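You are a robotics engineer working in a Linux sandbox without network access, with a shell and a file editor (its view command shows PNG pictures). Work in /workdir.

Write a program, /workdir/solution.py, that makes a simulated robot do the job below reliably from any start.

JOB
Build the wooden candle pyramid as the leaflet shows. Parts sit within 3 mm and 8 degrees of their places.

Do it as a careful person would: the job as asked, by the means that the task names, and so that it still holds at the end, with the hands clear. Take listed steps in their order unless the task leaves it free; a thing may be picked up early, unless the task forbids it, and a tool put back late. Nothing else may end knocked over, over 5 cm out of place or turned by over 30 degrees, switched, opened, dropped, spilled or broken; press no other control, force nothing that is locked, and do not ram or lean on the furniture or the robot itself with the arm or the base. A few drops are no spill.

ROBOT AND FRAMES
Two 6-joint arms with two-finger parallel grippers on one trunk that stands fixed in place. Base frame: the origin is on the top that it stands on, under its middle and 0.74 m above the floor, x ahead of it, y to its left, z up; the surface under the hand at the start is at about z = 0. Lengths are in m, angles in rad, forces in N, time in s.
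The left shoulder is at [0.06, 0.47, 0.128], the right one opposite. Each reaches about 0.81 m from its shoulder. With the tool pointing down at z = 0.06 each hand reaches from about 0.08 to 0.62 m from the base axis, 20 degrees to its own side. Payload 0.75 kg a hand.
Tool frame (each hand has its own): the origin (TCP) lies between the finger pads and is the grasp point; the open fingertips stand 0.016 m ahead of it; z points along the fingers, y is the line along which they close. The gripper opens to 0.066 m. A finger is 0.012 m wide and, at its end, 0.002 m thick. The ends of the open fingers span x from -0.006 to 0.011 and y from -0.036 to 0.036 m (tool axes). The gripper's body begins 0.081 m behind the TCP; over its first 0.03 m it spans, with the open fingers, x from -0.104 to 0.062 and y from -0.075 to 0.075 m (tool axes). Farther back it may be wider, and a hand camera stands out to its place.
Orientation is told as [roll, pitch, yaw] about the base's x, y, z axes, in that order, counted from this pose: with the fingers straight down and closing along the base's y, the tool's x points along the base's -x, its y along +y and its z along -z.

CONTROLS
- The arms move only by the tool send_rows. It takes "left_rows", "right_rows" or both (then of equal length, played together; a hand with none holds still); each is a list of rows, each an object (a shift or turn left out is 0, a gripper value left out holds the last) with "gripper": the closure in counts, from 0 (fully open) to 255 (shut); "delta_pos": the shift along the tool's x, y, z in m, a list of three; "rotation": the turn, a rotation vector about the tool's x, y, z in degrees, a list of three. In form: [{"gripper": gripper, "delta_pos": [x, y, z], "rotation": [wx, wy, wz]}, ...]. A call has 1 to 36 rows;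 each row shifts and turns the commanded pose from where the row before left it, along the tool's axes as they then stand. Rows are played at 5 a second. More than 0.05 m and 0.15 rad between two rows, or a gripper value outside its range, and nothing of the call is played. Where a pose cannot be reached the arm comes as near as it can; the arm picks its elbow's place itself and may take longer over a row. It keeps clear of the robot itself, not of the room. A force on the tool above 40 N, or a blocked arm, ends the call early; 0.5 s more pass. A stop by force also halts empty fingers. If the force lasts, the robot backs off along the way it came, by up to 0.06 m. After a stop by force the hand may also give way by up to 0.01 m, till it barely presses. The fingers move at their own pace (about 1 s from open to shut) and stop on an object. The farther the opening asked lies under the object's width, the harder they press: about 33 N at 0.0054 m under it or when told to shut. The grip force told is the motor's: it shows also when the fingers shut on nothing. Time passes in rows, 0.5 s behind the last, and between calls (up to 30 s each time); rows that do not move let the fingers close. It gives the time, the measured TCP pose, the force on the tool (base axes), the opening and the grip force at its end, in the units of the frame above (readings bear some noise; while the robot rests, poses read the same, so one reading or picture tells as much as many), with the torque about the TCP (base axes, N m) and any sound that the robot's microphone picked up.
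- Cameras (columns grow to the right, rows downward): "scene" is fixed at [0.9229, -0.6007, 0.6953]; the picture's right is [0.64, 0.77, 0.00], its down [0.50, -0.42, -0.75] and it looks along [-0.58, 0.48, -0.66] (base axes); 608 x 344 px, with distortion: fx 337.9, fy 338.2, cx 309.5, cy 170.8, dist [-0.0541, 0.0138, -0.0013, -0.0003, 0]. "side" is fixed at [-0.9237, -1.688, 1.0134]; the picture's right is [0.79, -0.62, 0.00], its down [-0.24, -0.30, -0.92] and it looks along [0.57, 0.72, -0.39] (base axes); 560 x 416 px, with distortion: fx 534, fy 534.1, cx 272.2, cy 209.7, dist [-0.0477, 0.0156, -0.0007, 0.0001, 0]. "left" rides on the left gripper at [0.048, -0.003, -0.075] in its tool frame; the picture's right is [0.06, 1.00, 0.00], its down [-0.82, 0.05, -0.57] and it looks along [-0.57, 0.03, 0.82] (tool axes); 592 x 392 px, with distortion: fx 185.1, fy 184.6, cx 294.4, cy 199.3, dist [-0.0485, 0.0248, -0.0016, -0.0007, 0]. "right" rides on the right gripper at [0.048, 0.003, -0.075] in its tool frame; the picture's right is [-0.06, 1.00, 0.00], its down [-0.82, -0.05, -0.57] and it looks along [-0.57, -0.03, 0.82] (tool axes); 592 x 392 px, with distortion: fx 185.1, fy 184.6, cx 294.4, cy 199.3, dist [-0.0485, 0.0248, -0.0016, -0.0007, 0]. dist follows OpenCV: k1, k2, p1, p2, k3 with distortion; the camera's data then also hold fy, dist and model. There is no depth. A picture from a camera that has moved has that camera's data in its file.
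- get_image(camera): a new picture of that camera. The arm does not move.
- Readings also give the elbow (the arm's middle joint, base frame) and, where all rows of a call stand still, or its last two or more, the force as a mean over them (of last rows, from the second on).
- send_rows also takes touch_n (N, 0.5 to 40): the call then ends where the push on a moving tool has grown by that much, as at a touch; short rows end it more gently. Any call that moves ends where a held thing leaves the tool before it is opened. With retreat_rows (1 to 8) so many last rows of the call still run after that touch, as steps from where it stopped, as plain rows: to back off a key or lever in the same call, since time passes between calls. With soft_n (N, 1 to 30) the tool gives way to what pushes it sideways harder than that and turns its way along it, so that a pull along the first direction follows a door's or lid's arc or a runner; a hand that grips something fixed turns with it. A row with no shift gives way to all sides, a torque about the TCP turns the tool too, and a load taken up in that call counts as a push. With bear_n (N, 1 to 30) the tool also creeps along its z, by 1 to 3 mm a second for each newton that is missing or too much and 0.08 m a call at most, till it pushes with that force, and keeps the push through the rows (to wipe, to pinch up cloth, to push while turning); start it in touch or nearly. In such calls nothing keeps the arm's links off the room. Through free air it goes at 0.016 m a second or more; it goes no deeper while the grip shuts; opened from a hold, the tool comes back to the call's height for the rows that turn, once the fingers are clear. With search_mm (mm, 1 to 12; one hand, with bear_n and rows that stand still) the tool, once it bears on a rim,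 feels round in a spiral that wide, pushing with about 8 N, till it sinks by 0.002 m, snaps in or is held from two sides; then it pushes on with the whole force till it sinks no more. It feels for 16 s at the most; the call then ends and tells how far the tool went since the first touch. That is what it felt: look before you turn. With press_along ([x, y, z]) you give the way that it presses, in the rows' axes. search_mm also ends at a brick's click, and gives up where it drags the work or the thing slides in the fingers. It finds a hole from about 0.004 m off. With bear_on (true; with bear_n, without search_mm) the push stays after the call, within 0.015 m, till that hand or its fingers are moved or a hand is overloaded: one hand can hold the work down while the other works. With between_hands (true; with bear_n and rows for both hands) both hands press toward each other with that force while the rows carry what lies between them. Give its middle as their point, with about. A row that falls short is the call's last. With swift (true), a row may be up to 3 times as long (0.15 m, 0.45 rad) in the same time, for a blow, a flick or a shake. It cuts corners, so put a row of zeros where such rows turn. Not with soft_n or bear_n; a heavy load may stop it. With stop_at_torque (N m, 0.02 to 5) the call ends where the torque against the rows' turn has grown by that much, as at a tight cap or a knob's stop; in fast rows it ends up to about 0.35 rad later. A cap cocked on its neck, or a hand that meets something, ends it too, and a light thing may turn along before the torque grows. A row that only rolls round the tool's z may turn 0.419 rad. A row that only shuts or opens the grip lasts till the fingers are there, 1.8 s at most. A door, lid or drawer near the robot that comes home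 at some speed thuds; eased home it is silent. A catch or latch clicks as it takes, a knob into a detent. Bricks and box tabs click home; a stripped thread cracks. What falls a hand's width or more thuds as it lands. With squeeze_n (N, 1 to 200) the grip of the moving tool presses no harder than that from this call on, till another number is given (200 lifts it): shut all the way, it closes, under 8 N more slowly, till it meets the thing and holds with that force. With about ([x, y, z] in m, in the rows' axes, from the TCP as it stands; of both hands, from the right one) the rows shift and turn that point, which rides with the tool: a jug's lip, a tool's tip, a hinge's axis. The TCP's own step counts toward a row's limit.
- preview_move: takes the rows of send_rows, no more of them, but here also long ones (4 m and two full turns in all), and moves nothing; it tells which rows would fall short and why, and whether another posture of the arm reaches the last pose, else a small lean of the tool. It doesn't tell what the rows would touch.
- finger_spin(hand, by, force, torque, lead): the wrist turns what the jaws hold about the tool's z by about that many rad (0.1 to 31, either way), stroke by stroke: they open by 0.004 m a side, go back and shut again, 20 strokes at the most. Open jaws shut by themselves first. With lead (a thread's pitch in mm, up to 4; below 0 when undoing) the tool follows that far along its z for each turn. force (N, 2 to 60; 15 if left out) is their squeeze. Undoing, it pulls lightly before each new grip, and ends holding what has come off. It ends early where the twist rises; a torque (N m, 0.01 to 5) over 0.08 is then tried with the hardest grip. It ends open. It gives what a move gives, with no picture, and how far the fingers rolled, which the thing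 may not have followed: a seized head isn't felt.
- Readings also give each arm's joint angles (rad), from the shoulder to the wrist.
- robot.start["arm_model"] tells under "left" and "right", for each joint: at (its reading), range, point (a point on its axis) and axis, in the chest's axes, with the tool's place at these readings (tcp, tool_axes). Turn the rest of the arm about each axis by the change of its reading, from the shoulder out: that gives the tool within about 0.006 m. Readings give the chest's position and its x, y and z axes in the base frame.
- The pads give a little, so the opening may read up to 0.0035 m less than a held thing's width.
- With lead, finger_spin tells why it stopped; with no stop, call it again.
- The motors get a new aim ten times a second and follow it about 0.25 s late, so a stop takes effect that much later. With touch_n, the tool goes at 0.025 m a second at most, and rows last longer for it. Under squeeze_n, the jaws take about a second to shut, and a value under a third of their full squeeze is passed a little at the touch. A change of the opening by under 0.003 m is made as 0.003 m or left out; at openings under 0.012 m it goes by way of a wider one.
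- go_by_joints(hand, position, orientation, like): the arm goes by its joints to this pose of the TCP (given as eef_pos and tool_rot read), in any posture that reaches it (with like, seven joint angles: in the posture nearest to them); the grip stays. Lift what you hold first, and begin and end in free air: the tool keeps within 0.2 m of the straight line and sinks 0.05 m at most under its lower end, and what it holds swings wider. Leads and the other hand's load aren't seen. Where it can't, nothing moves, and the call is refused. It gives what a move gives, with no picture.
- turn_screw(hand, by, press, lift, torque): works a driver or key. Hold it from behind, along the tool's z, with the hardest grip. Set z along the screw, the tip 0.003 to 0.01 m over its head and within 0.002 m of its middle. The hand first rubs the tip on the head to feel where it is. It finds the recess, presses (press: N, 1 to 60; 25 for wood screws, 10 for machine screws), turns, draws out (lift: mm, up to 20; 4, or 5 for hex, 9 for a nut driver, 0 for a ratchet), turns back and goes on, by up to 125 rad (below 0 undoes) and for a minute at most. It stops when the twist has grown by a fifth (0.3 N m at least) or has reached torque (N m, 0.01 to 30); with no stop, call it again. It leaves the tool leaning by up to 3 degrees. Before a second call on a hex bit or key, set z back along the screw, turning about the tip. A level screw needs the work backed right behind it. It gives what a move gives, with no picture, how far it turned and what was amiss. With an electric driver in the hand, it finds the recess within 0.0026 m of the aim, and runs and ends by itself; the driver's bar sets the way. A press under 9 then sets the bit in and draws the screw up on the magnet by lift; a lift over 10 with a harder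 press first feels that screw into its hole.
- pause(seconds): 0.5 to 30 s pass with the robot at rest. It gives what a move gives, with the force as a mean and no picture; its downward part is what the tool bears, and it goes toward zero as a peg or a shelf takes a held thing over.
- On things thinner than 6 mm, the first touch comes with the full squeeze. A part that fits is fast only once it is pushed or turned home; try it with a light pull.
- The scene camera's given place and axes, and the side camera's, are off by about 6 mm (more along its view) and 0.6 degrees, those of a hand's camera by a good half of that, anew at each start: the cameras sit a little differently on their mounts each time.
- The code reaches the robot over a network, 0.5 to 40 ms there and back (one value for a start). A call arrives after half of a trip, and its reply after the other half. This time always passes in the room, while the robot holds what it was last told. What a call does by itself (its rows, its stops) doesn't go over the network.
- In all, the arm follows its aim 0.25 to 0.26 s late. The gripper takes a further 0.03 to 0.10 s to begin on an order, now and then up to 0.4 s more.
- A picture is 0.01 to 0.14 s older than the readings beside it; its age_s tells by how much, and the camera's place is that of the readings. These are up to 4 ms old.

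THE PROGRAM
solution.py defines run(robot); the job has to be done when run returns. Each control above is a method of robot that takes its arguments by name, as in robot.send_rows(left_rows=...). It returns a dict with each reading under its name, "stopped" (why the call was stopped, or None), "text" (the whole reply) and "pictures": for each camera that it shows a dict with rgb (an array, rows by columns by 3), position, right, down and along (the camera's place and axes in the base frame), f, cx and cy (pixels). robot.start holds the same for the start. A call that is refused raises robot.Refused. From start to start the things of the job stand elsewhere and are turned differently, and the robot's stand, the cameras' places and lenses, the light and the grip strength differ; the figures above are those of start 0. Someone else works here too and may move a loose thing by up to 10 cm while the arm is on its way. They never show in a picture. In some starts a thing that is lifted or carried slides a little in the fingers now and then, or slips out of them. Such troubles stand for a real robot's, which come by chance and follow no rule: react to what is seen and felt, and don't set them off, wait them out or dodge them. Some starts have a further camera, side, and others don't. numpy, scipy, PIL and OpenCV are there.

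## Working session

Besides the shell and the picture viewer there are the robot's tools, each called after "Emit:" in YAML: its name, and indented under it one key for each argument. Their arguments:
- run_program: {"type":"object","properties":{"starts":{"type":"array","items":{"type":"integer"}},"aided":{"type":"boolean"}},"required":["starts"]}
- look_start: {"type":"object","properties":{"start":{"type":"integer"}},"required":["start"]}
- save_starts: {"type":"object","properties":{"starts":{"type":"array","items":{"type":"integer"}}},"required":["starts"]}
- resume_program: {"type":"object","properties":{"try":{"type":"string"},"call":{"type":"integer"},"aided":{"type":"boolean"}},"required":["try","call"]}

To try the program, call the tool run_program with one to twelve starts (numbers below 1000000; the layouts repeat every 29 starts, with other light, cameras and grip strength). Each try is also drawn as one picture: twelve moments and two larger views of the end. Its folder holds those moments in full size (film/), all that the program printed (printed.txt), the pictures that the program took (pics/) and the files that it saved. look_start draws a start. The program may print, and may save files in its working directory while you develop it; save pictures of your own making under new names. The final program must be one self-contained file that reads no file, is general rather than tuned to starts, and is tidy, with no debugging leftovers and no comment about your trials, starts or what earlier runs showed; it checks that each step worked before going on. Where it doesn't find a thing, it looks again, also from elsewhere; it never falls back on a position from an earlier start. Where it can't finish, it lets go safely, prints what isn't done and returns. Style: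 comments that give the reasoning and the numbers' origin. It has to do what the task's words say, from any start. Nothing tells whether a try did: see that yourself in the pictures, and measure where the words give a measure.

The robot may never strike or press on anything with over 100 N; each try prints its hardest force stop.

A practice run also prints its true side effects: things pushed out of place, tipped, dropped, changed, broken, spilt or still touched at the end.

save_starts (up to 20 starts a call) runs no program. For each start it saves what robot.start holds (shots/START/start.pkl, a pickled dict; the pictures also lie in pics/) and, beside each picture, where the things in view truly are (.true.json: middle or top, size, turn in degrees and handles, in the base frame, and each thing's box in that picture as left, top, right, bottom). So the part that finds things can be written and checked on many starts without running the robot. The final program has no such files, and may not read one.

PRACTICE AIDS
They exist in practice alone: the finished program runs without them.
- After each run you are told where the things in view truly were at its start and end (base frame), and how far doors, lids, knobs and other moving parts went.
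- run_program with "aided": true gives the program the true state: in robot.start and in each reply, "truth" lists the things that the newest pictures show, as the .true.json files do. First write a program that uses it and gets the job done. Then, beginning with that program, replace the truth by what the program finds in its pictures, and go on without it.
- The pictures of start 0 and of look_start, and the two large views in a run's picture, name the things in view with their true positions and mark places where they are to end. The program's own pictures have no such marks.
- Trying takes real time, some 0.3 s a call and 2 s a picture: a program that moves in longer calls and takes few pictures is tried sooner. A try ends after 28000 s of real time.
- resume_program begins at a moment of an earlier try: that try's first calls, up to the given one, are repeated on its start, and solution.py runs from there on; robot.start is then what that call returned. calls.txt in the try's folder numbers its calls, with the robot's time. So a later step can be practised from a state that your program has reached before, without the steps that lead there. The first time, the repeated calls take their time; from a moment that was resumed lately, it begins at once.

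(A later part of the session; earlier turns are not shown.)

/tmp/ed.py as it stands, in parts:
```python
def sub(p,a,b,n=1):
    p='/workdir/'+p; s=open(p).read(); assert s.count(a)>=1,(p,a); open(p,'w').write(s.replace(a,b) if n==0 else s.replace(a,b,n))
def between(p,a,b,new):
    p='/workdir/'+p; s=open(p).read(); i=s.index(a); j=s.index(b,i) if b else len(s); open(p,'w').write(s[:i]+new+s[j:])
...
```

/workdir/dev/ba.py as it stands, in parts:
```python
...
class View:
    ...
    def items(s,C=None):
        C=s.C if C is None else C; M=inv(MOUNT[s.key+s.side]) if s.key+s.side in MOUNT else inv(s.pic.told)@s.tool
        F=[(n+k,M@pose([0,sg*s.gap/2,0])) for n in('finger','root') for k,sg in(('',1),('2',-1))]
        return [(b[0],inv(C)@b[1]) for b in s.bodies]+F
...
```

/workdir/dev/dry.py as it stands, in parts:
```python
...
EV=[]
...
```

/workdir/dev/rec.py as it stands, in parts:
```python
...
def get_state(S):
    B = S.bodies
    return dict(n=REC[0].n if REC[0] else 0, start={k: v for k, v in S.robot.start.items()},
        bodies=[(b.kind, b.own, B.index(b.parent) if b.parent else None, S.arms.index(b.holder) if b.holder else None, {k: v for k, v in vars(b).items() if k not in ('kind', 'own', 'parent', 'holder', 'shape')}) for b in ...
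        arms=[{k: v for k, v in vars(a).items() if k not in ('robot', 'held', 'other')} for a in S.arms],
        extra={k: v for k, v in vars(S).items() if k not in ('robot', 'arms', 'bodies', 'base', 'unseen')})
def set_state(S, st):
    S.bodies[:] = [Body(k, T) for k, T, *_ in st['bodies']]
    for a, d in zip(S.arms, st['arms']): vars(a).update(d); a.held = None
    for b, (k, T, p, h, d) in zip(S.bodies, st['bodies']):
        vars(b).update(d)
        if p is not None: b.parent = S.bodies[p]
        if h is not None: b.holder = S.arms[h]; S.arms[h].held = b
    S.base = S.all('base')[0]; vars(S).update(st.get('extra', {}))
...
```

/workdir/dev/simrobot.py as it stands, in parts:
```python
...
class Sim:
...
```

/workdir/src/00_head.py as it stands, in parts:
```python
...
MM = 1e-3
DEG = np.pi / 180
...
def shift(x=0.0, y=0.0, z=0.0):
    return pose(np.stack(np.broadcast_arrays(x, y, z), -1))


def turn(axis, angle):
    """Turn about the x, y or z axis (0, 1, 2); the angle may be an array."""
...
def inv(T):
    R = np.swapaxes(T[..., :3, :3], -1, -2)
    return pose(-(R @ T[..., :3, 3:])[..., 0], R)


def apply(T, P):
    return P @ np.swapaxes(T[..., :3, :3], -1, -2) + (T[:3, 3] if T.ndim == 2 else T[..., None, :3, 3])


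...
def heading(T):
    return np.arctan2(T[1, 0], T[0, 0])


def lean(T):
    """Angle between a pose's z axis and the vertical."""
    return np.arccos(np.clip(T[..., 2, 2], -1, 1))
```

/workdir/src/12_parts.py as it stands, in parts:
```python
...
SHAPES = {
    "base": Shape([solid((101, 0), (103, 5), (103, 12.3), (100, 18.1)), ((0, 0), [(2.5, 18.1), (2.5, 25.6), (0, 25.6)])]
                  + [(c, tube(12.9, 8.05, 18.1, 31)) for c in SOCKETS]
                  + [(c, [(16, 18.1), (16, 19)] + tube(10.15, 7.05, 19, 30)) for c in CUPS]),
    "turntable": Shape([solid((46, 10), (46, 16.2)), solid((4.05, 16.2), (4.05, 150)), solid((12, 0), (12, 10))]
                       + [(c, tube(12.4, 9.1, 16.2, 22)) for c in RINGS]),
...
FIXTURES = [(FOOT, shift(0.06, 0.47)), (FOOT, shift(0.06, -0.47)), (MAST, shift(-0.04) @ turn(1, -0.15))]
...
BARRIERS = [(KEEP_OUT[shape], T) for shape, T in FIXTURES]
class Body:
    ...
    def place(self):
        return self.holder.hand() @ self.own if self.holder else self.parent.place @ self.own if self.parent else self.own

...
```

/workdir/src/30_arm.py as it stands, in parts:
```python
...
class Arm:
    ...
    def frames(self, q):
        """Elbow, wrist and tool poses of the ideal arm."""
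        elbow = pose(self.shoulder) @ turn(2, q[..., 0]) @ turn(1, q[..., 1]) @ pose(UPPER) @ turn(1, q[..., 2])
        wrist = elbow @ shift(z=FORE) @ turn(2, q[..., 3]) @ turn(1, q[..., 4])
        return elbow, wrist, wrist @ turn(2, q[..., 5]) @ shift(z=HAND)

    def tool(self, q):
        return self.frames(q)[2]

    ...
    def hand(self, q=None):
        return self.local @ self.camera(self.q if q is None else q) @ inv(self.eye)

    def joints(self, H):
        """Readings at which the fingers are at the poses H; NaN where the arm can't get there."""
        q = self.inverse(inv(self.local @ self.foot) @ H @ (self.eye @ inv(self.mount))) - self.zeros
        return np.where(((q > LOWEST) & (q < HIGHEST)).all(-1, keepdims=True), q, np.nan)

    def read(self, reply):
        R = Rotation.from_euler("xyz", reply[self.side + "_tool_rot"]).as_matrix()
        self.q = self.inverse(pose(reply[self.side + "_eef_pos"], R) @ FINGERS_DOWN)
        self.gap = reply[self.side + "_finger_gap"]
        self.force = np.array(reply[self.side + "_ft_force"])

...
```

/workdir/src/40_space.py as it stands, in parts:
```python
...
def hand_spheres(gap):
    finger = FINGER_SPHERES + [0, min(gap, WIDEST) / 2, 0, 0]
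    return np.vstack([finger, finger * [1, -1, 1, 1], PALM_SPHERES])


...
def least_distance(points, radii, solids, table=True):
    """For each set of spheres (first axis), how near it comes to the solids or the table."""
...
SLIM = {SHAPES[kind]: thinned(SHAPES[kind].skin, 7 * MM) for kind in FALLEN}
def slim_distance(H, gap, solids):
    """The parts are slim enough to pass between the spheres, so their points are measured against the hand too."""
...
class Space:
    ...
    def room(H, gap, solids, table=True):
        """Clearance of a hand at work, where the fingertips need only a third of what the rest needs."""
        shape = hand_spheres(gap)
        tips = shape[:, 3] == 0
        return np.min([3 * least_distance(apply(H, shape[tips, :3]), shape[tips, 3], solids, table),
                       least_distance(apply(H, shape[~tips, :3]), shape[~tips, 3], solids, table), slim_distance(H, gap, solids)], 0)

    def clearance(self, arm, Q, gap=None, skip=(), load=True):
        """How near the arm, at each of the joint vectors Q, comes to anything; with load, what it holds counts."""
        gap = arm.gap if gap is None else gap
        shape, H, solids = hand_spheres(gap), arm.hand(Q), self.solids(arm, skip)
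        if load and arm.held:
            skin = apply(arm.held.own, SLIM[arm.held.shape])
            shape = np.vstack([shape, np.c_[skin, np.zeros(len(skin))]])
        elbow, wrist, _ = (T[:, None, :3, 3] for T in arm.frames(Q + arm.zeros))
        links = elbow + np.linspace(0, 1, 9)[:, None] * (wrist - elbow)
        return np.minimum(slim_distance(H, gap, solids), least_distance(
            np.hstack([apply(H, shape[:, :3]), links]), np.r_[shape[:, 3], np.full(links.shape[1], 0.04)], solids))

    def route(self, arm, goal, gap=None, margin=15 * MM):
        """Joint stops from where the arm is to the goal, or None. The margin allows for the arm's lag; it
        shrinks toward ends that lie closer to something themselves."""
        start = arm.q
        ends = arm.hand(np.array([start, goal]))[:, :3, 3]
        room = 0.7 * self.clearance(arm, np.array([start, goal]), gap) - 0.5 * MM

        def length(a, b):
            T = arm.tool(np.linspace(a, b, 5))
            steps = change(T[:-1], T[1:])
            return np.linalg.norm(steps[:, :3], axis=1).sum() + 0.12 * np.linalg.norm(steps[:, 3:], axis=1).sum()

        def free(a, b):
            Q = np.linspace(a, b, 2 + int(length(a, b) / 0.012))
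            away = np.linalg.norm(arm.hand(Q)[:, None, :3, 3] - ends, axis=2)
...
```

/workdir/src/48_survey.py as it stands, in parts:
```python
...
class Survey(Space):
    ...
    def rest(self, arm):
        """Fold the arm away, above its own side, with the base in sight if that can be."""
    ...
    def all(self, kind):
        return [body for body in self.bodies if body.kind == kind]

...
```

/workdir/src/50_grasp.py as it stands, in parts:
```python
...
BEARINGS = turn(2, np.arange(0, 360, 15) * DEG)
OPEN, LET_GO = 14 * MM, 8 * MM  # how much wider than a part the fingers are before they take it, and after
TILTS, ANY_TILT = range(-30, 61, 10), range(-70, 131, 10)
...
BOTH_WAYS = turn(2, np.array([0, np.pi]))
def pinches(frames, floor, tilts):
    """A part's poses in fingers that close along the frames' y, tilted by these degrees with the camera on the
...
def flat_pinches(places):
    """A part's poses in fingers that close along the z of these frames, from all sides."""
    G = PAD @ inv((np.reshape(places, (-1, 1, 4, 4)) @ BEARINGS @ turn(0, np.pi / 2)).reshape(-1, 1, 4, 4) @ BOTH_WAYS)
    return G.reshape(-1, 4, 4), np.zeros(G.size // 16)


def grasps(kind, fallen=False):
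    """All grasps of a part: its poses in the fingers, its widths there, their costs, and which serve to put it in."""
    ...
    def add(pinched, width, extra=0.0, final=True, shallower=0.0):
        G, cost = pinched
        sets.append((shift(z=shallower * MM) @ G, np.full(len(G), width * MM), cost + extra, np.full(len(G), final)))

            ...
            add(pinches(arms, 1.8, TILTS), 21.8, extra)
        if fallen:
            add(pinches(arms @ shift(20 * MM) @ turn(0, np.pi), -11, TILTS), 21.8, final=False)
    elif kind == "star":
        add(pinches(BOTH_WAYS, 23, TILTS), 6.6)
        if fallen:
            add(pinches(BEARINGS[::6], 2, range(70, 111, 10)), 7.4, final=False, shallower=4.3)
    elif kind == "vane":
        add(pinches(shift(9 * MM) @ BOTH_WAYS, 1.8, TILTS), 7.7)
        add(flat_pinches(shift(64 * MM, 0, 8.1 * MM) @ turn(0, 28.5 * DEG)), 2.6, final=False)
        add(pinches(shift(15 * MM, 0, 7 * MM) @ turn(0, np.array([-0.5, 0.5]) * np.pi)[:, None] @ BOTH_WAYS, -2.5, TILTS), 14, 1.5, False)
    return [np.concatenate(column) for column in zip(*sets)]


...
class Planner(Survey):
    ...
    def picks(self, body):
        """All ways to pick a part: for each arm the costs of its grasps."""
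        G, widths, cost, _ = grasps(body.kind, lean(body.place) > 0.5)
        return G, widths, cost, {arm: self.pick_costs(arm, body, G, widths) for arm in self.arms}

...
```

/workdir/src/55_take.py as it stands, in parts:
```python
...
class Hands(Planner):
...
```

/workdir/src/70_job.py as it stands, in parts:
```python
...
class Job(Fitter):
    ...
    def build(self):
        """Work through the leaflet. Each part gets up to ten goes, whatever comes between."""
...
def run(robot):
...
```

```bash
cd /workdir && cat dev/dry.py dev/rec.py dev/hooks.py dev/x8.py dev/dbg.py dev/logs.py dev/simrobot.py cfg mk show sheet; cat /tmp/ed.py
```

```text
exec(open('/workdir/dev/logs.py').read()); exec(open('/workdir/dev/simrobot.py').read())
EV=[]
def note(*a):
    if a[0] in('pick','meet','turn','TROUBLE','insert'): EV.append(a)
def checkpoint(*a): pass
for cls,name in((Hands,'track'),(Hands,'check_grip'),(Insertion,'sight'),(Survey,'audit')): setattr(cls,name,lambda *a,**k:None)
Space.look=lambda s,arm:View(arm,arm.q,s.bodies)
Arm.order=lambda s,q,way:q+0
_take=Hands.take
def take(s,arm,body,G,width,aloft=False):
    s.robot.width[arm.side]=width-0.001; return _take(s,arm,body,G,width,aloft)
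Hands.take=take
_send=Sim.send_rows
def send(s,**kw):
    r=_send(s,**kw)
    for sd in s.gap:
        if s.gap[sd]==0: s.gap[sd]=s.width[sd]
    return s.rep()
Sim.send_rows=send
def world(n):
    r=Sim(n); r.width={}; S=Job(r); T=r.start['truth']; B=truth_bodies(T); S.bodies[:]=B; S.base=S.all('base')[0]
    bx,by=S.base.own[:2,3]; B=S.bodies
    V=[t for t in T if t['name']=='wooden vane']
    B.append(Body('leaflet',shift(bx+0.20,by,0)))
    def spot(r,lo,hi):
        while 1:
            p=RANDOM.uniform(lo,hi)
            if all(np.hypot(*(apply(b.place,b.shape.middle)[:2]-p))>b.shape.radius*0.9+r for b in B if b.kind!='leaflet') and min(np.hypot(*(p-a.shoulder[:2])) for a in S.arms)>0.16 and np.hypot(*p)>.17: return p
    for t in V: B.append(Body('vane',Zp(*t['centre'][:2],0,t['yaw'])@rests('vane')[RANDOM.integers(2)]))
    while len(S.all('vane'))<6: B.append(Body('vane',Zp(*spot(.055,(0,-.5),(.5,-.1)),0,RANDOM.uniform(0,360))@rests('vane')[RANDOM.integers(2)]))
    h=Body('holder',shift(*spot(.035,(.1,.12),(.45,.45)),0)); B+=[h,Body('star',shift(z=.0043)@turn(2,RANDOM.uniform(0,6)),h)]
    return S
if __name__=='__main__' and len(sys.argv)>1:
  for n in map(int,sys.argv[1:]):
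    S=world(n); EV.clear(); t=time.time(); res='ok'
    try:
        for a in S.arms: S.rest(a)
        S.build(); S.finish()
    except Trouble as e: res='FAIL '+str(e)
    s=''
    for e in EV:
        s+={'pick':lambda:' %s:%s'%(e[1].kind[:3],e[2][0])+('D' if e[5]>60 else ''),'meet':lambda:'>','turn':lambda:' TURN%d%s'%(e[2],e[3][0]),'TROUBLE':lambda:' [%s]'%e[1],'insert':lambda:'%.1f'%e[3]}[e[0]]()
    print(n,res,'%ds'%(time.time()-t),'rows',S.robot.rows,s,flush=True)


# ---- dev overlay: recorder, notes, state
import pickle, time, traceback, sys
np.set_printoptions(precision=2, suppress=True, linewidth=220)
NOTES = []; REC = [None]
def fmt(x):
    if isinstance(x, (float, np.floating)): return '%.3g' % x
    if isinstance(x, np.ndarray): return '[' + ' '.join(('%.3f' if np.abs(x).max() < 0.75 and x.size == 3 else '%.1f') % v for v in x.ravel().astype(float)) + ']'
    if isinstance(x, Body): return x.kind
    return str(x)
def note(*a):
    with open('notes.txt', 'a') as f: f.write('%3d %4.0f ' % (REC[0].n if REC[0] else 0, time.process_time()) + ' '.join(map(fmt, a)) + '\n')
class Rec:
    def __init__(s, robot, n=0):
        s.r = robot; s.start = robot.start; s.Refused = robot.Refused; s.log = []; s.n = n; s.truth = robot.start.get('truth'); s.t0 = time.time(); REC[0] = s; s.S = None; s.tp = s.tm = 0
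    def __getattr__(s, name):
        def call(**kw):
            s.n += 1; t = time.time()
            rep = getattr(s.r, name)(**kw)
            if name == 'get_image': s.tp += time.time() - t
            else: s.tm += time.time() - t; s.last = rep
            if rep.get('truth'): s.truth = rep['truth']
            if rep.get('stopped'): note('STOPPED', rep['stopped'])
            elif name != 'get_image' and ('out of reach' in rep['text'] or 'would meet' in rep['text']): note('SHORT', [l for l in rep['text'].split('\n') if 'reach' in l])
            if 'thud' in rep.get('text', '') or 'click' in rep.get('text', ''): note('SOUND', rep['text'][-200:])
            s.log.append(dict(n=s.n, name=name, kw=kw, rep={k: ({c: {a: b for a, b in p.items() if a != 'rgb'} for c, p in v.items()} if k == 'pictures' else v) for k, v in rep.items()}))
            return rep
        return call
    def save(s, **extra):
        pickle.dump(dict(start=s.start, log=s.log, **extra), open('log.pkl', 'wb'))
def get_state(S):
    B = S.bodies
    return dict(n=REC[0].n if REC[0] else 0, start={k: v for k, v in S.robot.start.items()},
        bodies=[(b.kind, b.own, B.index(b.parent) if b.parent else None, S.arms.index(b.holder) if b.holder else None, {k: v for k, v in vars(b).items() if k not in ('kind', 'own', 'parent', 'holder', 'shape')}) for b in B],
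        arms=[{k: v for k, v in vars(a).items() if k not in ('robot', 'held', 'other')} for a in S.arms],
        extra={k: v for k, v in vars(S).items() if k not in ('robot', 'arms', 'bodies', 'base', 'unseen')})
def set_state(S, st):
    S.bodies[:] = [Body(k, T) for k, T, *_ in st['bodies']]
    for a, d in zip(S.arms, st['arms']): vars(a).update(d); a.held = None
    for b, (k, T, p, h, d) in zip(S.bodies, st['bodies']):
        vars(b).update(d)
        if p is not None: b.parent = S.bodies[p]
        if h is not None: b.holder = S.arms[h]; S.arms[h].held = b
    S.base = S.all('base')[0]; vars(S).update(st.get('extra', {}))
def checkpoint(S, name):
    st = get_state(S); pickle.dump(st, open('state_%d.pkl' % st['n'], 'wb')); note('CHECKPOINT', name)
    if name >= LIMIT[0]: raise Done()
class Done(BaseException): pass
LIMIT = [99]


# ---- dev overlay: pictures of every fit, resume
import json
_fit = fit
def fit(views, free, *a, **k):
    r = _fit(views, free, *a, **k)
    if DRAW[0] and not any(b.kind == 'tips' for b in free):
        b = list(free)[-1] if any(x.holder for x in free) or sys._getframe(1).f_code.co_name == 'sight' else list(free)[0]; ims = []
        for v in views[:3]:
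            P = apply(v.seen(b), b.shape.skin); uv = v.project(P); uv = uv[v.covers(P, uv)]
            if not len(uv): uv = np.array([v.c])
            h = np.clip(np.ptp(uv, axis=0).max() / 2 + 25, 55, 190); u = np.clip((uv.min(0) + uv.max(0)) / 2, h, v.size - h)
            ims.append(cv2.resize(draw(v, list(free), 220 / h, (u[0] - h, u[1] - h, u[0] + h, u[1] + h), '%d %s %s %.2f' % (REC[0].n, sys._getframe(1).f_code.co_name, v.arm.side[0], r[b][0])), (440, 440)))
        os.makedirs('fits', exist_ok=True); DRAW[1] += 1; cv2.imwrite('fits/%03d_%d.jpg' % (REC[0].n, DRAW[1]), np.hstack(ims))
    return r
DRAW = [False, 0]
def begin(robot):
    cfg = json.load(open('/workdir/dev/cfg.json'))
    if robot.start['clock'] > 1:
        st = pickle.load(open('/workdir/runs/%s/state_%d.pkl' % (cfg['try'], cfg['call']), 'rb')); now = robot.start
        robot = Rec(robot, st['n']); robot.start = st['start']; S = Job(robot); set_state(S, st); checkpoint(S, -1)
    else:
        robot = Rec(robot); S = Job(robot); S.survey(); checkpoint(S, 0)
    DRAW[0] = True
    return robot, S, cfg
def finish(robot):
    print('real', round(time.time() - robot.t0), 'pics', round(robot.tp), 'moves', round(robot.tm), 'cpu', round(time.process_time()), 'calls', robot.n)
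    robot.save()

def run(robot):
    try:
        robot, S, cfg = begin(robot)
        LIMIT[0] = sum(b.seated for b in S.bodies) + cfg['steps']
        if cfg.get('lost'):
            b = S.all(cfg['lost'])[0]; S.seek(b)
        S.build(); note('BUILT'); S.finish()
    except Done: pass
    except Exception:
        note('CRASH', traceback.format_exc()[-900:]); print(traceback.format_exc()[-300:])
    finish(REC[0])
def draw(view,bodies=None,z=2,crop=(146,40,446,260),text=''):
    im=cv2.resize(np.clip(view.image,0,255).astype(np.uint8)[:,:,::-1],None,fx=z,fy=z,interpolation=cv2.INTER_CUBIC)
    bodies=list(view.bodies if bodies is None else bodies)
    if bodies:
        for e in view.edges(bodies):
            for u in e[1]: cv2.circle(im,tuple(np.round(((u+.5)*z-.5)*4).astype(int)),3 if z<3 else 4,(255,0,0),-1,cv2.LINE_AA,2)
    if crop is not None: im=im[int(crop[1]*z):int(crop[3]*z),int(crop[0]*z):int(crop[2]*z)]
    im=im[::-1,::-1].copy(); cv2.putText(im,str(text),(4,16),0,0.5,(0,0,0),3); cv2.putText(im,str(text),(4,16),0,0.5,(255,255,255),1); return im
def tile(ims,nc=3,name='/workdir/v/a.png'):
    ims=list(ims); h=max(i.shape[0] for i in ims); w=max(i.shape[1] for i in ims)
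    ims=[np.pad(i,((0,h-i.shape[0]),(0,w-i.shape[1]),(0,0))) for i in ims]
    while len(ims)%nc: ims.append(ims[0]*0)
    cv2.imwrite(name,np.vstack([np.hstack(ims[i:i+nc]) for i in range(0,len(ims),nc)]))
exec(open('/workdir/dev/load.py').read())
sys.path.insert(0,'/workdir')
def Zp(x,y,z,deg): return shift(x,y,z)@turn(2,deg*DEG)
def truth_bodies(T):
    B=[]; pil=[t for t in T if 'pillar' in t['name']]; can=[t for t in T if 'candle' in t['name']]
    for t in T:
        n=t['name'].split()[-1]; x,y,z=t['centre']; a=t['yaw']
        if n=='base': B.append(Body(n,Zp(x,y,0,a+90)))
        elif n=='turntable': B.append(Body(n,Zp(x,y,0,a-90)))
        elif n=='yoke': B.append(Body(n,Zp(x,y,0,a+90)@shift(-0.0157)))
        elif n=='hub': B.append(Body(n,Zp(x,y,0,a)))
        elif n in('pillar','candle'): B.append(Body(n,Zp(x,y,0.008,0)))
        elif n!='vane': B.append(Body(n,Zp(x,y,0,0)))
    if len(pil+can)==6:
        c=np.mean([t['centre'] for t in pil+can],0); B.append(Body('rack',Zp(c[0],c[1],0,pil[0]['yaw']+90)))
    return B
def load_run(run):
    L=pickle.load(open(f'/workdir/runs/{run}/log.pkl','rb')); S=Space(Fake(L['start'])); V=[]
    for arm in S.arms: find_fingers(View(arm,arm.q,[],L['start']['pictures'][arm.side]))
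    files=iter(sorted((f for f in glob.glob(f'/workdir/runs/{run}/pics/*.png') if '/000_' not in f),key=lambda f:int(f.split('/')[-1].split('_')[0])))
    for e in L['log']:
        if e['name']=='get_image':
            (c,p),=e['rep']['pictures'].items(); p=dict(p,rgb=cv2.imread(next(files))[:,:,::-1])
            arm=S.arms[c=='right']; v=View(arm,arm.q,S.bodies,p); v.tag=L.get('tags',{}).get(e['n']); v.n=e['n']; V.append(v)
        else:
            for arm in S.arms: arm.read(e['rep'])
    return S,V,L
def get_truth(s):
    import lay,os; d=os.getcwd(); os.chdir('/workdir'); T=lay.truth(s); os.chdir(d); return T
def calibrated(s,run='011'):
    S,V,L=load_run(f'{run}_start{s}'); err,eyes,Tb,T0=pickle.load(open(f'/workdir/dev/cal{s}.pkl','rb'))
    for a,e,y in zip(S.arms,err,eyes): a.eye=y; a.calibrate(e)
    B=truth_bodies(get_truth(s)); D=Tb@inv(T0)
    for b in B: b.own=D@b.own
    for v in V: v.C=v.expected=v.arm.camera(v.q)
    return S,V,B,D
# kinematic stand-in for dry runs: no pictures
class Sim:
    class Refused(Exception): pass
    def __init__(s,n):
        s.start=dict(shot(n).start); sys.path.insert(0,'/workdir'); import lay,os; os.chdir('/workdir'); s.start['truth']=lay.truth(n); os.chdir('/tmp')
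        s.T={sd:pose(s.start[sd+'_eef_pos'],Rotation.from_euler('xyz',s.start[sd+'_tool_rot']).as_matrix())@FINGERS_DOWN for sd in('left','right')}; s.gap=dict(left=.066,right=.066); s.rows=0
    def rep(s):
        r=dict(stopped=None,text='',clock=s.rows*.2)
        for sd,T in s.T.items():
            r.update({sd+'_eef_pos':T[:3,3].tolist(),sd+'_tool_rot':Rotation.from_matrix((T@FINGERS_DOWN)[:3,:3]).as_euler('xyz').tolist(),sd+'_finger_gap':s.gap[sd],sd+'_ft_force':[0,0,0]})
        return r
    def go_by_joints(s,hand,position,orientation):
        s.T[hand]=pose(position,Rotation.from_euler('xyz',orientation).as_matrix())@FINGERS_DOWN; return s.rep()
    def send_rows(s,**kw):
        for sd in s.T:
            for r in kw.get(sd+'_rows',[]):
                assert np.linalg.norm(r['delta_pos'])<0.05 and np.linalg.norm(r['rotation'])*DEG<0.15,r
                s.T[sd]=s.T[sd]@motion(np.r_[r['delta_pos'],np.array(r['rotation'])*DEG]); s.rows+=1
                if 'gripper' in r: s.gap[sd]=max(0,.066-r['gripper']*.000261)
        return s.rep()
    def get_image(s,camera): return dict(pictures={camera:s.start['pictures'][camera]},stopped=None,text='')
#!/bin/bash
# cfg try call steps [overlay]
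cd /workdir; echo "{\"try\": \"$1\", \"call\": $2, \"steps\": $3}" > dev/cfg.json; ./mk dev/dbg.py dev/rec.py dev/hooks.py ${4:-dev/x8.py}; python3 -c "import solution"
#!/bin/bash
cd /workdir; cat src/*.py "$@" > solution.py
#!/bin/bash
# show RUN [regex]
cut -c1-4,10- /workdir/runs/$1/notes.txt | grep -E "${2:-.}" | cut -c1-${3:-170}
#!/usr/bin/env python3
import sys,glob,cv2,numpy as np
run=sys.argv[1]; lo,hi=(int(sys.argv[2]),int(sys.argv[3])) if len(sys.argv)>3 else (0,99999); sc=float(sys.argv[4]) if len(sys.argv)>4 else 1
fs=sorted(glob.glob(f'/workdir/runs/{run}/fits/*.jpg'),key=lambda f:int(f.split('_')[-1][:-4])); ims=[]
for f in fs:
    if lo<=int(f.split('/')[-1].split('_')[0])<=hi:
        im=cv2.imread(f); ims+=[cv2.resize(im[:,k:k+440],None,fx=sc,fy=sc,interpolation=cv2.INTER_AREA) for k in range(0,im.shape[1],440)]
nc=int(4.1/sc); ims=ims[:nc*int(4.1/sc)]
while len(ims)%nc: ims.append(ims[0]*0)
cv2.imwrite('/workdir/v/a.png',np.vstack([np.hstack(ims[i:i+nc]) for i in range(0,len(ims),nc)]))
def sub(p,a,b,n=1):
    p='/workdir/'+p; s=open(p).read(); assert s.count(a)>=1,(p,a); open(p,'w').write(s.replace(a,b) if n==0 else s.replace(a,b,n))
def between(p,a,b,new):
    p='/workdir/'+p; s=open(p).read(); i=s.index(a); j=s.index(b,i) if b else len(s); open(p,'w').write(s[:i]+new+s[j:])
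def app(p,t): open('/workdir/'+p,'a').write(t)
```

View /workdir/start0/pics/000_scene.png

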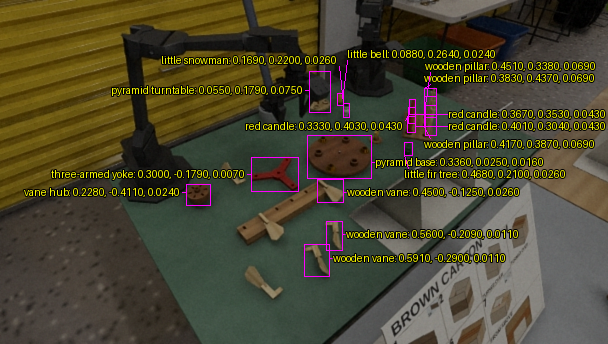

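```bash
cd /workdir && ls runs | tail -30; ls runs/012_start7 | head -20; ls runs/022_start7 runs/025_start7; cat dev/load.py; cat lay.py | head -30; nproc; free -m
```

```text
009_start0
009_start17
009_start8
010_start0
011_start1
011_start12
011_start2
011_start3
011_start4
011_start5
011_start6
011_start7
012_start3
012_start4
012_start7
013_start7
014_start7
015_start7
016_start7
017_start7
018_start7
019_start7
020_start7
021_start0
022_start7
023_start7
024_start0
025_start7
026_start7
027_start7
calls.txt
film
film.png
log.pkl
notes.txt
pics
printed.txt
solution.py
state_81.pkl
runs/022_start7:
calls.txt
film
film.png
fits
log.pkl
notes.txt
pics
printed.txt
solution.py
state_510.pkl
state_548.pkl
state_549.pkl

runs/025_start7:
calls.txt
film
film.png
fits
log.pkl
notes.txt
pics
printed.txt
solution.py
state_548.pkl
state_606.pkl
import glob,pickle,time,sys
for _f in sorted(glob.glob('/workdir/src/*.py')): exec(compile(open(_f).read(),_f,'exec'))
exec(open('/workdir/dev/dbg.py').read())
np.set_printoptions(precision=2,suppress=True,linewidth=200)
class Fake:
    def __init__(s,start): s.start=start
def shot(s): return Fake(pickle.load(open(f'/workdir/shots/{s}/start.pkl','rb')))
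exec(open("/workdir/dev/rec.py").read())
import json,glob,sys
def truth(s):
    T={}
    for f in glob.glob(f'shots/{s}/pics/*.true.json'):
        for t in json.load(open(f))['things']:
            T[(t['name'],tuple(t['centre']))]=t
    return sorted(T.values(),key=lambda t:t['name'])
if __name__=='__main__':
  for s in range(0,31):
    print('--',s, end=' ')
    for t in truth(s):
        n=t['name'].split()[-1][:4]
        print(f"{n}({t['centre'][0]*1000:.0f},{t['centre'][1]*1000:.0f}" + (f",z{t['centre'][2]*1000:.0f},y{t['yaw']:.0f},t{t['tilt']}" if n=='vane' else f",y{t['yaw']:.0f}" if n in('base','turn','yoke','star') else '')+')',end=' ') if n not in('cand',) else None
    print()
2
               total        used        free      shared  buff/cache   available
Mem:            3984         356        3551          13         300        3628
Swap:              0           0           0
```

```bash
cd /workdir && cat > /tmp/e1.py <<'EOF'
exec(open('/tmp/ed.py').read())
between('src/40_space.py','    def clearance(self, arm, Q','    def route(','''    def clearance(self, arm, Q, gap=None):
        """How near the arm, or what it holds, comes to anything at each of the joint vectors Q."""
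        gap = arm.gap if gap is None else gap
        shape, H, solids = hand_spheres(gap), arm.hand(Q), self.solids(arm)
        elbow, wrist, _ = (T[:, None, :3, 3] for T in arm.frames(Q + arm.zeros))
        links = elbow + np.linspace(0, 1, 9)[:, None] * (wrist - elbow)
        best = np.minimum(slim_distance(H, gap, solids), least_distance(
            np.hstack([apply(H, shape[:, :3]), links]), np.r_[shape[:, 3], np.full(links.shape[1], 0.04)], solids))
        if arm.held:  # the barriers are for the hand alone
            skin = SLIM[arm.held.shape]
            best = np.minimum(best, least_distance(apply(H @ arm.held.own, skin), np.zeros(len(skin)), FIXTURES + solids[len(BARRIERS):]))
        return best

''')
sub('src/40_space.py','''        room = 0.7 * self.clearance(arm, np.array([start, goal]), gap) - 0.5 * MM
''','''        room = self.clearance(arm, np.array([start, goal]), gap)
        room -= 0.3 * np.abs(room) + 0.5 * MM
''')
EOF
python3 /tmp/e1.py; grep -n "clearance(" src/*.py | grep -E "skip|load"; cat > /tmp/d5.py <<'EOF'
import sys; sys.argv=['x']
exec(open('/workdir/dev/dry.py').read())
st=pickle.load(open('/workdir/runs/012_start7/state_81.pkl','rb'))
for r in ('012_start7','012_start3','012_start4'):
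    f=sorted(glob.glob(f'/workdir/runs/{r}/state_*.pkl'))[0]
    st=pickle.load(open(f,'rb'))
    print(r)
    for k,T,p,h,d in st['bodies']:
        if p is None: print('  ',k,np.round(T[:3,3]*1e3),round(heading(T)/DEG),round(lean(T)/DEG))
EOF
python3 /tmp/d5.py
```

```text
012_start7
   base [262.  33.   0.] 2 0
   leaflet [439.  76.   2.] 0 0
   rack [329. 323.  -0.] 7 0
   rail [ 313. -253.    0.] 0 0
   holder [332. 180.   0.] 0 0
   turntable [182. 345.   0.] 22 0
   yoke [ 153. -195.    1.] 29 0
   hub [ 200. -373.    1.] 36 0
   tree [463. 417.  -0.] 0 0
   bell [207. 436.   0.] 0 0
   vane [ -42. -295.    6.] -69 85
   vane [ 234. -510.    7.] 86 86
   vane [ 504. -276.    6.] 42 86
   vane [ 314. -129.   26.] 0 0
   vane [ 315. -378.   25.] 0 1
   vane [ 363. -257.   27.] -172 1
   snowman [398. 164.  -0.] 0 0
012_start3
   base [367.  22.   0.] -3 0
   leaflet [512.  85.   1.] 0 0
   rack [443. 317.  -0.] -1 0
   rail [ 408. -253.    0.] 0 0
   holder [354. 180.   0.] 0 0
   turntable [192. 228.   0.] 64 0
   yoke [ 284. -187.    1.] 0 0
   hub [ 469. -472.    0.] 15 0
   tree [220.  34.   0.] 0 0
   bell [186. 100.   0.] 0 0
   vane [ 276. -293.    6.] 175 84
   vane [112. -57.   6.] -132 85
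   vane [ 568. -416.    6.] 44 85
   vane [ 159. -169.    6.] -172 85
   vane [ 514. -248.    7.] -57 84
   vane [ 463. -263.    5.] -100 85
   snowman [103. 331.   0.] 0 0
012_start4
   base [193.  29.   0.] 110 0
   leaflet [486.  84.   2.] 0 1
   rack [392. 325.   0.] 13 0
   rail [ 364. -247.    0.] 0 1
   holder [282. 224.   1.] 0 0
   turntable [171. 252.   0.] 92 0
   yoke [ 208. -201.    1.] 61 0
   hub [ 524. -458.    0.] -3 0
   tree [192. 383.  -0.] 0 0
   bell [405.  16.   0.] 0 0
   vane [ 192. -432.    6.] -67 85
   vane [ 246. -347.    5.] -20 85
   vane [ 466. -373.    6.] -168 86
   vane [ 443. -199.    4.] -3 85
   vane [377. -77.   5.] 2 86
   vane [ 310. -250.   17.] -1 27
   snowman [194. 439.  -0.] 0 0
```

```bash
cd /workdir && cat > /tmp/e2.py <<'EOF'
exec(open('/tmp/ed.py').read())
sub('dev/dry.py',"def world(n):\n","""def real(run,call=None):
    fs=sorted(glob.glob(f'/workdir/runs/{run}/state_*.pkl'),key=lambda f:int(f.split('_')[-1][:-4]))
    st=pickle.load(open(fs[0] if call is None else f'/workdir/runs/{run}/state_{call}.pkl','rb'))
    r=Sim(int(run.split('start')[1])%29); r.width={}; S=Job(r); set_state(S,st)
    for a in S.arms: r.T[a.side]=a.tool(a.q); a.aim=a.q; r.gap[a.side]=a.gap
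    return S
def world(n):
    if not n.isdigit(): return real(*n.split(':'))
    n=int(n)
""")
sub('dev/dry.py',"for n in map(int,sys.argv[1:]):","for n in sys.argv[1:]:")
sub('dev/dry.py',"shift(bx+0.20,by,0)","shift(max(bx+0.15,0.44),0.08,0)")
EOF
python3 /tmp/e2.py; (timeout 560 python3 dev/dry.py 012_start7 012_start4 > /tmp/dA.txt 2>&1 &) ; timeout 560 python3 dev/dry.py 012_start3 5 > /tmp/dB.txt 2>&1; cat /tmp/dA.txt /tmp/dB.txt
```

```text
Traceback (most recent call last):
  File "/workdir/dev/dry.py", line 46, in <module>
    S.build(); S.finish()
    ~~~~~~~^^
  File "/workdir/src/70_job.py", line 184, in build
    self.seek(lost)
    ~~~~~~~~~^^^^^^
  File "/workdir/src/70_job.py", line 112, in seek
    gone = next((link for link in body.chain[::-1] if not self.confirm(views, link)), None)
  File "/workdir/src/70_job.py", line 112, in <genexpr>
    gone = next((link for link in body.chain[::-1] if not self.confirm(views, link)), None)
                                                          ~~~~~~~~~~~~^^^^^^^^^^^^^
  File "/workdir/src/48_survey.py", line 155, in confirm
    found = fit(views, free)
  File "/workdir/src/20_vision.py", line 223, in fit
    matches = [(view, body, points, uv, normal, weight, *view.steps(uv, normal, reach))
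                                                         ~~~~~~~~~~^^^^^^^^^^^^^^^^^^^
  File "/workdir/src/20_vision.py", line 113, in steps
    profile = sum(self.sample(self.image, line + k * normal[:, None, ::-1] * [-1, 1], cv2.INTER_CUBIC) for k in (-1, 0, 1)) / 3
              ~~~^^^^^^^^^^^^^^^^^^^^^^^^^^^^^^^^^^^^^^^^^^^^^^^^^^^^^^^^^^^^^^^^^^^^^^^^^^^^^^^^^^^^^^^^^^^^^^^^^^^^^^^^^^
  File "/workdir/src/20_vision.py", line 113, in <genexpr>
    profile = sum(self.sample(self.image, line + k * normal[:, None, ::-1] * [-1, 1], cv2.INTER_CUBIC) for k in (-1, 0, 1)) / 3
                              ^^^^^^^^^^
AttributeError: 'View' object has no attribute 'image'. Did you mean: 'mate'?
Traceback (most recent call last):
  File "/workdir/dev/dry.py", line 46, in <module>
    S.build(); S.finish()
    ~~~~~~~^^
  File "/workdir/src/70_job.py", line 184, in build
    self.seek(lost)
    ~~~~~~~~~^^^^^^
  File "/workdir/src/70_job.py", line 112, in seek
    gone = next((link for link in body.chain[::-1] if not self.confirm(views, link)), None)
  File "/workdir/src/70_job.py", line 112, in <genexpr>
    gone = next((link for link in body.chain[::-1] if not self.confirm(views, link)), None)
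                                                          ~~~~~~~~~~~~^^^^^^^^^^^^^
  File "/workdir/src/48_survey.py", line 155, in confirm
    found = fit(views, free)
  File "/workdir/src/20_vision.py", line 223, in fit
    matches = [(view, body, points, uv, normal, weight, *view.steps(uv, normal, reach))
                                                         ~~~~~~~~~~^^^^^^^^^^^^^^^^^^^
  File "/workdir/src/20_vision.py", line 113, in steps
    profile = sum(self.sample(self.image, line + k * normal[:, None, ::-1] * [-1, 1], cv2.INTER_CUBIC) for k in (-1, 0, 1)) / 3
              ~~~^^^^^^^^^^^^^^^^^^^^^^^^^^^^^^^^^^^^^^^^^^^^^^^^^^^^^^^^^^^^^^^^^^^^^^^^^^^^^^^^^^^^^^^^^^^^^^^^^^^^^^^^^^
  File "/workdir/src/20_vision.py", line 113, in <genexpr>
    profile = sum(self.sample(self.image, line + k * normal[:, None, ::-1] * [-1, 1], cv2.INTER_CUBIC) for k in (-1, 0, 1)) / 3
                              ^^^^^^^^^^
AttributeError: 'View' object has no attribute 'image'. Did you mean: 'mate'?
```

```bash
cd /workdir && cat > /tmp/e3.py <<'EOF'
exec(open('/tmp/ed.py').read())
sub('dev/dry.py',"Space.look=","def _seek(s,b): EV.append(('TROUBLE','SEEK '+b.kind))\nJob.seek=_seek\nJob.inspect=lambda s:None\nSpace.look=")
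sub('dev/dry.py',"'insert':lambda:'%.1f'%e[3]}","'insert':lambda:'%.1f'%e[3],'down':lambda:'v'}")
sub('dev/dry.py',"def real(","_pd=Hands.put_down\ndef pd(s,a): EV.append(('down',)); return _pd(s,a)\nHands.put_down=pd\ndef real(")
EOF
python3 /tmp/e3.py; (timeout 560 python3 dev/dry.py 012_start7 012_start4 > /tmp/dA.txt 2>&1 &) ; timeout 560 python3 dev/dry.py 012_start3 > /tmp/dB.txt 2>&1; sleep 20; cat /tmp/dA.txt /tmp/dB.txt | cut -c1-900
```

```text
012_start7 FAIL ten goes brought no progress 47s rows 4175  tur:l0.6 tre:l1.3 sno:l1.1 bel:l1.0 pil:l0.8 pil:l0.8 pil:l0.6 can:l1.6 can:l0.8 can:l0.7 yok:r0.8 hub:rD0.7 van:r1.3 van:r1.7 van:r>1.3 van:r>1.8 van:rv van:r>1.3 TURN75l [the vane is not where it was] [SEEK vane] [the vane is not where it was] [SEEK vane] [the vane is not where it was] [SEEK vane] [the vane is not where it was] [SEEK vane] [the vane is not where it was] [SEEK vane] [the vane is not where it was] [SEEK vane] [the vane is not where it was] [SEEK vane] [the vane is not where it was] [SEEK vane] [the vane is not where it was]
012_start4 FAIL ten goes brought no progress 47s rows 4410  tur:l0.6 sno:l1.3 tre:l1.3 bel:l1.1 pil:l0.7 pil:l0.7 pil:l0.6 can:l1.1 can:l0.9 can:l0.8 yok:r0.8 hub:rD0.7 van:r1.3 van:r>1.2 van:r>1.4 van:r>1.8 TURN-66r van:rv van:r>1.7 [the vane is not where it was] [SEEK vane] [the vane is not where it was] [SEEK vane] [the vane is not where it was] [SEEK vane] [the vane is not where it was] [SEEK vane] [the vane is not where it was] [SEEK vane] [the vane is not where it was] [SEEK vane] [the vane is not where it was] [SEEK vane] [the vane is not where it was] [SEEK vane] [the vane is not where it was] [SEEK vane] [the vane is not where it was]
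012_start3 FAIL ten goes brought no progress 96s rows 4562  tur:l0.7 sno:l1.3 tre:r1.2 bel:l1.0 pil:l1.0 pil:l1.0 pil:l0.6 can:l0.9 can:l0.8 can:lv can:r0.8 yok:r0.8 hub:rD0.7 van:r>1.6 van:r>2.0 van:r>1.3 van:r>1.4 TURN-75l van:lv van:r>1.8 [the vane is not where it was] [SEEK vane] [the vane is not where it was] [SEEK vane] [the vane is not where it was] [SEEK vane] [the vane is not where it was] [SEEK vane] [the vane is not where it was] [SEEK vane] [the vane is not where it was] [SEEK vane] [the vane is not where it was] [SEEK vane] [the vane is not where it was] [SEEK vane] [the vane is not where it was] [SEEK vane] [the vane is not where it was]
```

```bash
cd /workdir && cat > /tmp/d6.py <<'EOF'
import sys; runs=sys.argv[1:]; sys.argv=['x']
exec(open('/workdir/dev/dry.py').read())
for r in runs:
    S=real(r)
    for v in S.all('vane'):
        G,w,own,p=S.picks(v)
        print(r,np.round(v.place[:3,3]*1e3),round(lean(v.place)/DEG),{a.side[0]:[(int(round(x*1e3)),int(np.isfinite(c[w==x]).sum())) for x in np.unique(w)] for a,c in p.items()})
    try:
        for a in S.arms: S.rest(a)
        S.build()
    except Trouble as e: print(e)
    pickle.dump(get_state(S),open('/tmp/dry_%s.pkl'%r,'wb'))
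    for v in S.all('vane'):
        if not v.seated:
            G,w,own,p=S.picks(v)
            print('LEFT',np.round(v.place[:3,3]*1e3),round(lean(v.place)/DEG),v.holder,{a.side[0]:[(int(round(x*1e3)),int(np.isfinite(c[w==x]).sum())) for x in np.unique(w)] for a,c in p.items()})
EOF
(timeout 300 python3 /tmp/d6.py 012_start7 012_start4 > /tmp/dA.txt 2>&1 &) ; timeout 300 python3 /tmp/d6.py 012_start3 > /tmp/dB.txt 2>&1; sleep 5; cat /tmp/dA.txt /tmp/dB.txt | cut -c1-200
```

```text
012_start7 [ -42. -295.    6.] 85 {'l': [(3, 0), (8, 0), (14, 0)], 'r': [(3, 0), (8, 0), (14, 4)]}
012_start7 [ 234. -510.    7.] 86 {'l': [(3, 0), (8, 0), (14, 0)], 'r': [(3, 7), (8, 0), (14, 1)]}
012_start7 [ 504. -276.    6.] 86 {'l': [(3, 0), (8, 0), (14, 0)], 'r': [(3, 5), (8, 0), (14, 13)]}
012_start7 [ 314. -129.   26.] 0 {'l': [(3, 0), (8, 0), (14, 0)], 'r': [(3, 0), (8, 17), (14, 0)]}
012_start7 [ 315. -378.   25.] 1 {'l': [(3, 0), (8, 0), (14, 0)], 'r': [(3, 0), (8, 0), (14, 0)]}
012_start7 [ 363. -257.   27.] 1 {'l': [(3, 0), (8, 0), (14, 0)], 'r': [(3, 0), (8, 18), (14, 0)]}
ten goes brought no progress
LEFT [ 315. -378.   25.] 1 None {'l': [(3, 0), (8, 0), (14, 0)], 'r': [(3, 0), (8, 0), (14, 0)]}
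012_start4 [ 192. -432.    6.] 85 {'l': [(3, 0), (8, 0), (14, 0)], 'r': [(3, 0), (8, 0), (14, 0)]}
012_start4 [ 246. -347.    5.] 85 {'l': [(3, 0), (8, 0), (14, 0)], 'r': [(3, 7), (8, 0), (14, 11)]}
012_start4 [ 466. -373.    6.] 86 {'l': [(3, 0), (8, 0), (14, 0)], 'r': [(3, 0), (8, 0), (14, 8)]}
012_start4 [ 443. -199.    4.] 85 {'l': [(3, 0), (8, 0), (14, 0)], 'r': [(3, 4), (8, 0), (14, 14)]}
012_start4 [377. -77.   5.] 86 {'l': [(3, 0), (8, 0), (14, 0)], 'r': [(3, 1), (8, 0), (14, 8)]}
012_start4 [ 310. -250.   17.] 27 {'l': [(3, 0), (8, 0), (14, 0)], 'r': [(3, 0), (8, 15), (14, 0)]}
ten goes brought no progress
LEFT [ 192. -432.    6.] 85 None {'l': [(3, 0), (8, 0), (14, 0)], 'r': [(3, 0), (8, 0), (14, 0)]}
012_start3 [ 276. -293.    6.] 84 {'l': [(3, 0), (8, 0), (14, 0)], 'r': [(3, 10), (8, 0), (14, 17)]}
012_start3 [112. -57.   6.] 85 {'l': [(3, 0), (8, 0), (14, 8)], 'r': [(3, 0), (8, 0), (14, 7)]}
012_start3 [ 568. -416.    6.] 85 {'l': [(3, 0), (8, 0), (14, 0)], 'r': [(3, 3), (8, 0), (14, 10)]}
012_start3 [ 159. -169.    6.] 85 {'l': [(3, 7), (8, 0), (14, 0)], 'r': [(3, 7), (8, 0), (14, 17)]}
012_start3 [ 514. -248.    7.] 84 {'l': [(3, 0), (8, 0), (14, 0)], 'r': [(3, 9), (8, 0), (14, 16)]}
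012_start3 [ 463. -263.    5.] 85 {'l': [(3, 0), (8, 0), (14, 0)], 'r': [(3, 0), (8, 0), (14, 0)]}
ten goes brought no progress
LEFT [ 463. -263.    5.] 85 None {'l': [(3, 0), (8, 0), (14, 0)], 'r': [(3, 0), (8, 0), (14, 0)]}
```

```bash
cd /workdir && cat > /tmp/d7.py <<'EOF'
import sys; sys.argv=['x']
exec(open('/workdir/dev/dry.py').read())
from collections import Counter
def why(S,arm,body,G,w):
    names={v:k for k,v in SHAPES.items()}
    H=body.place@inv(G); lift=.04
    Hs=np.array([H@shift(z=-d*MM) for d in (0,12,26,45)]+[shift(z=lift*s)@H for s in (.5,1)])
    Q=arm.joints(Hs)
    if np.isnan(Q).any(): return 'reach'
    out=[]
    r=S.room(Hs,w+OPEN,[]).min()
    if r<=2*MM: return 'table'
    for sh,T in S.solids(arm,(body,arm.other))+[(body.shape,body.place)]:
        r=S.room(Hs[:4] if T is body.place or np.allclose(T,body.place) else Hs,w+OPEN,[(sh,T)],False).min()
        if r<=2*MM: out.append(('self' if np.allclose(T,body.place) else names.get(sh,'barrier')))
    return '+'.join(out) or 'ok'
if __name__=='__main__':
  for r in ('012_start7','012_start4','012_start3'):
    S=real(r); set_state(S,pickle.load(open('/tmp/dry_%s.pkl'%r,'rb')))
    for v in S.all('vane'):
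        if not v.seated:
            G,w,own,fin=grasps('vane')
            print(r,v.place.round(2)[:3].tolist())
            for x in np.unique(w): print('  ',x,Counter(why(S,S.arms[1],v,g,x) for g in G[w==x]))
EOF
python3 /tmp/d7.py
```

```text
012_start7 [[1.0, -0.01, -0.01, 0.31], [0.01, 1.0, 0.01, -0.38], [0.01, -0.02, 1.0, 0.02]]
   0.0026000000000000003 Counter({'reach': 27, 'table': 19, 'rail': 2})
   0.0077 Counter({'rail': 12, 'reach': 5, 'barrier+rail': 3})
   0.014 Counter({'table': 28, 'reach': 12})
012_start4 [[0.39, 0.15, 0.91, 0.19], [-0.91, -0.11, 0.41, -0.43], [0.16, -0.98, 0.09, 0.01]]
   0.0026000000000000003 Counter({'reach': 26, 'table': 16, 'barrier': 6})
   0.0077 Counter({'table': 20})
   0.014 Counter({'reach': 22, 'barrier': 17, 'table': 1})
012_start3 [[-0.18, 0.06, 0.98, 0.46], [-0.97, -0.17, -0.17, -0.26], [0.15, -0.98, 0.09, 0.01]]
   0.0026000000000000003 Counter({'reach': 35, 'table': 8, 'rail': 5})
   0.0077 Counter({'reach': 18, 'table': 2})
   0.014 Counter({'reach': 21, 'rail': 17, 'rail+vane': 1, 'table': 1})
```

```bash
cd /workdir && cat > /tmp/e4.py <<'EOF'
exec(open('/tmp/ed.py').read())
between('src/50_grasp.py','''        add(pinches(shift(9 * MM) @ BOTH_WAYS, 1.8, TILTS), 7.7)''','''    return [np.concatenate''','''        for floor, extra in ((1.8, 0), (3.6, 0.4)):
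            add(pinches(shift(9 * MM) @ BOTH_WAYS, floor, TILTS), 7.7, extra)
        # One that lies is taken by its blade, or else by its bar or peg, and has to change hands.
        for out, extra in ((54, 0.3), (64, 0), (74, 0.2)):
            for shallower in (0, 8):
                add(flat_pinches(shift(out * MM, 0, 8.1 * MM) @ turn(0, 28.5 * DEG)), 2.6, extra, False, shallower * (out > 60))
        for frame, width in ((shift(17 * MM, 0, 7 * MM), 14), (shift(z=-9 * MM) @ turn(1, np.pi / 2), 10),
                             (shift(14 * MM, 0, 7 * MM) @ turn(0, np.pi / 2), 7.7)):
            for shallower in (0, 3, 5):
                add(flat_pinches(frame), width, 1.5 + 0.2 * shallower, False, shallower)
''')
sub('src/50_grasp.py','OPEN, LET_GO = 14 * MM, 8 * MM','OPEN, LET_GO = 11 * MM, 8 * MM')
EOF
python3 /tmp/e4.py; sed -i 's/(timeout 300//' /dev/null; (timeout 400 python3 /tmp/d6.py 012_start7 012_start4 > /tmp/dA.txt 2>&1 &) ; timeout 400 python3 /tmp/d6.py 012_start3 > /tmp/dB.txt 2>&1; sleep 45; cat /tmp/dA.txt /tmp/dB.txt | cut -c1-200
```

```text
012_start7 [ -42. -295.    6.] 85 {'l': [(3, 0), (8, 0), (10, 0), (14, 0)], 'r': [(3, 1), (8, 0), (10, 1), (14, 6)]}
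012_start7 [ 234. -510.    7.] 86 {'l': [(3, 0), (8, 0), (10, 0), (14, 0)], 'r': [(3, 50), (8, 0), (10, 3), (14, 2)]}
012_start7 [ 504. -276.    6.] 86 {'l': [(3, 0), (8, 0), (10, 0), (14, 0)], 'r': [(3, 31), (8, 0), (10, 0), (14, 16)]}
012_start7 [ 314. -129.   26.] 0 {'l': [(3, 0), (8, 0), (10, 0), (14, 0)], 'r': [(3, 0), (8, 58), (10, 0), (14, 0)]}
012_start7 [ 315. -378.   25.] 1 {'l': [(3, 0), (8, 0), (10, 0), (14, 0)], 'r': [(3, 2), (8, 23), (10, 0), (14, 0)]}
012_start7 [ 363. -257.   27.] 1 {'l': [(3, 0), (8, 0), (10, 0), (14, 0)], 'r': [(3, 0), (8, 61), (10, 0), (14, 0)]}
012_start4 [ 192. -432.    6.] 85 {'l': [(3, 0), (8, 0), (10, 0), (14, 0)], 'r': [(3, 0), (8, 0), (10, 0), (14, 0)]}
012_start4 [ 246. -347.    5.] 85 {'l': [(3, 0), (8, 0), (10, 0), (14, 0)], 'r': [(3, 42), (8, 0), (10, 0), (14, 14)]}
012_start4 [ 466. -373.    6.] 86 {'l': [(3, 0), (8, 0), (10, 0), (14, 0)], 'r': [(3, 2), (8, 0), (10, 2), (14, 9)]}
012_start4 [ 443. -199.    4.] 85 {'l': [(3, 0), (8, 0), (10, 0), (14, 0)], 'r': [(3, 24), (8, 0), (10, 0), (14, 15)]}
012_start4 [377. -77.   5.] 86 {'l': [(3, 0), (8, 0), (10, 0), (14, 0)], 'r': [(3, 8), (8, 0), (10, 0), (14, 13)]}
012_start4 [ 310. -250.   17.] 27 {'l': [(3, 0), (8, 0), (10, 0), (14, 0)], 'r': [(3, 0), (8, 62), (10, 0), (14, 0)]}
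ten goes brought no progress
LEFT [ 192. -432.    6.] 85 None {'l': [(3, 0), (8, 0), (10, 0), (14, 0)], 'r': [(3, 0), (8, 0), (10, 0), (14, 0)]}
012_start3 [ 276. -293.    6.] 84 {'l': [(3, 0), (8, 0), (10, 0), (14, 0)], 'r': [(3, 61), (8, 0), (10, 3), (14, 26)]}
012_start3 [112. -57.   6.] 85 {'l': [(3, 0), (8, 0), (10, 0), (14, 10)], 'r': [(3, 0), (8, 0), (10, 0), (14, 10)]}
012_start3 [ 568. -416.    6.] 85 {'l': [(3, 0), (8, 0), (10, 0), (14, 0)], 'r': [(3, 18), (8, 0), (10, 2), (14, 13)]}
012_start3 [ 159. -169.    6.] 85 {'l': [(3, 38), (8, 0), (10, 0), (14, 0)], 'r': [(3, 38), (8, 0), (10, 3), (14, 28)]}
012_start3 [ 514. -248.    7.] 84 {'l': [(3, 0), (8, 0), (10, 0), (14, 0)], 'r': [(3, 57), (8, 0), (10, 1), (14, 26)]}
012_start3 [ 463. -263.    5.] 85 {'l': [(3, 0), (8, 0), (10, 0), (14, 0)], 'r': [(3, 0), (8, 0), (10, 0), (14, 0)]}
ten goes brought no progress
LEFT [ 463. -263.    5.] 85 None {'l': [(3, 0), (8, 0), (10, 0), (14, 0)], 'r': [(3, 0), (8, 0), (10, 0), (14, 0)]}sed: couldn't edit /dev/null: not a regular file
```

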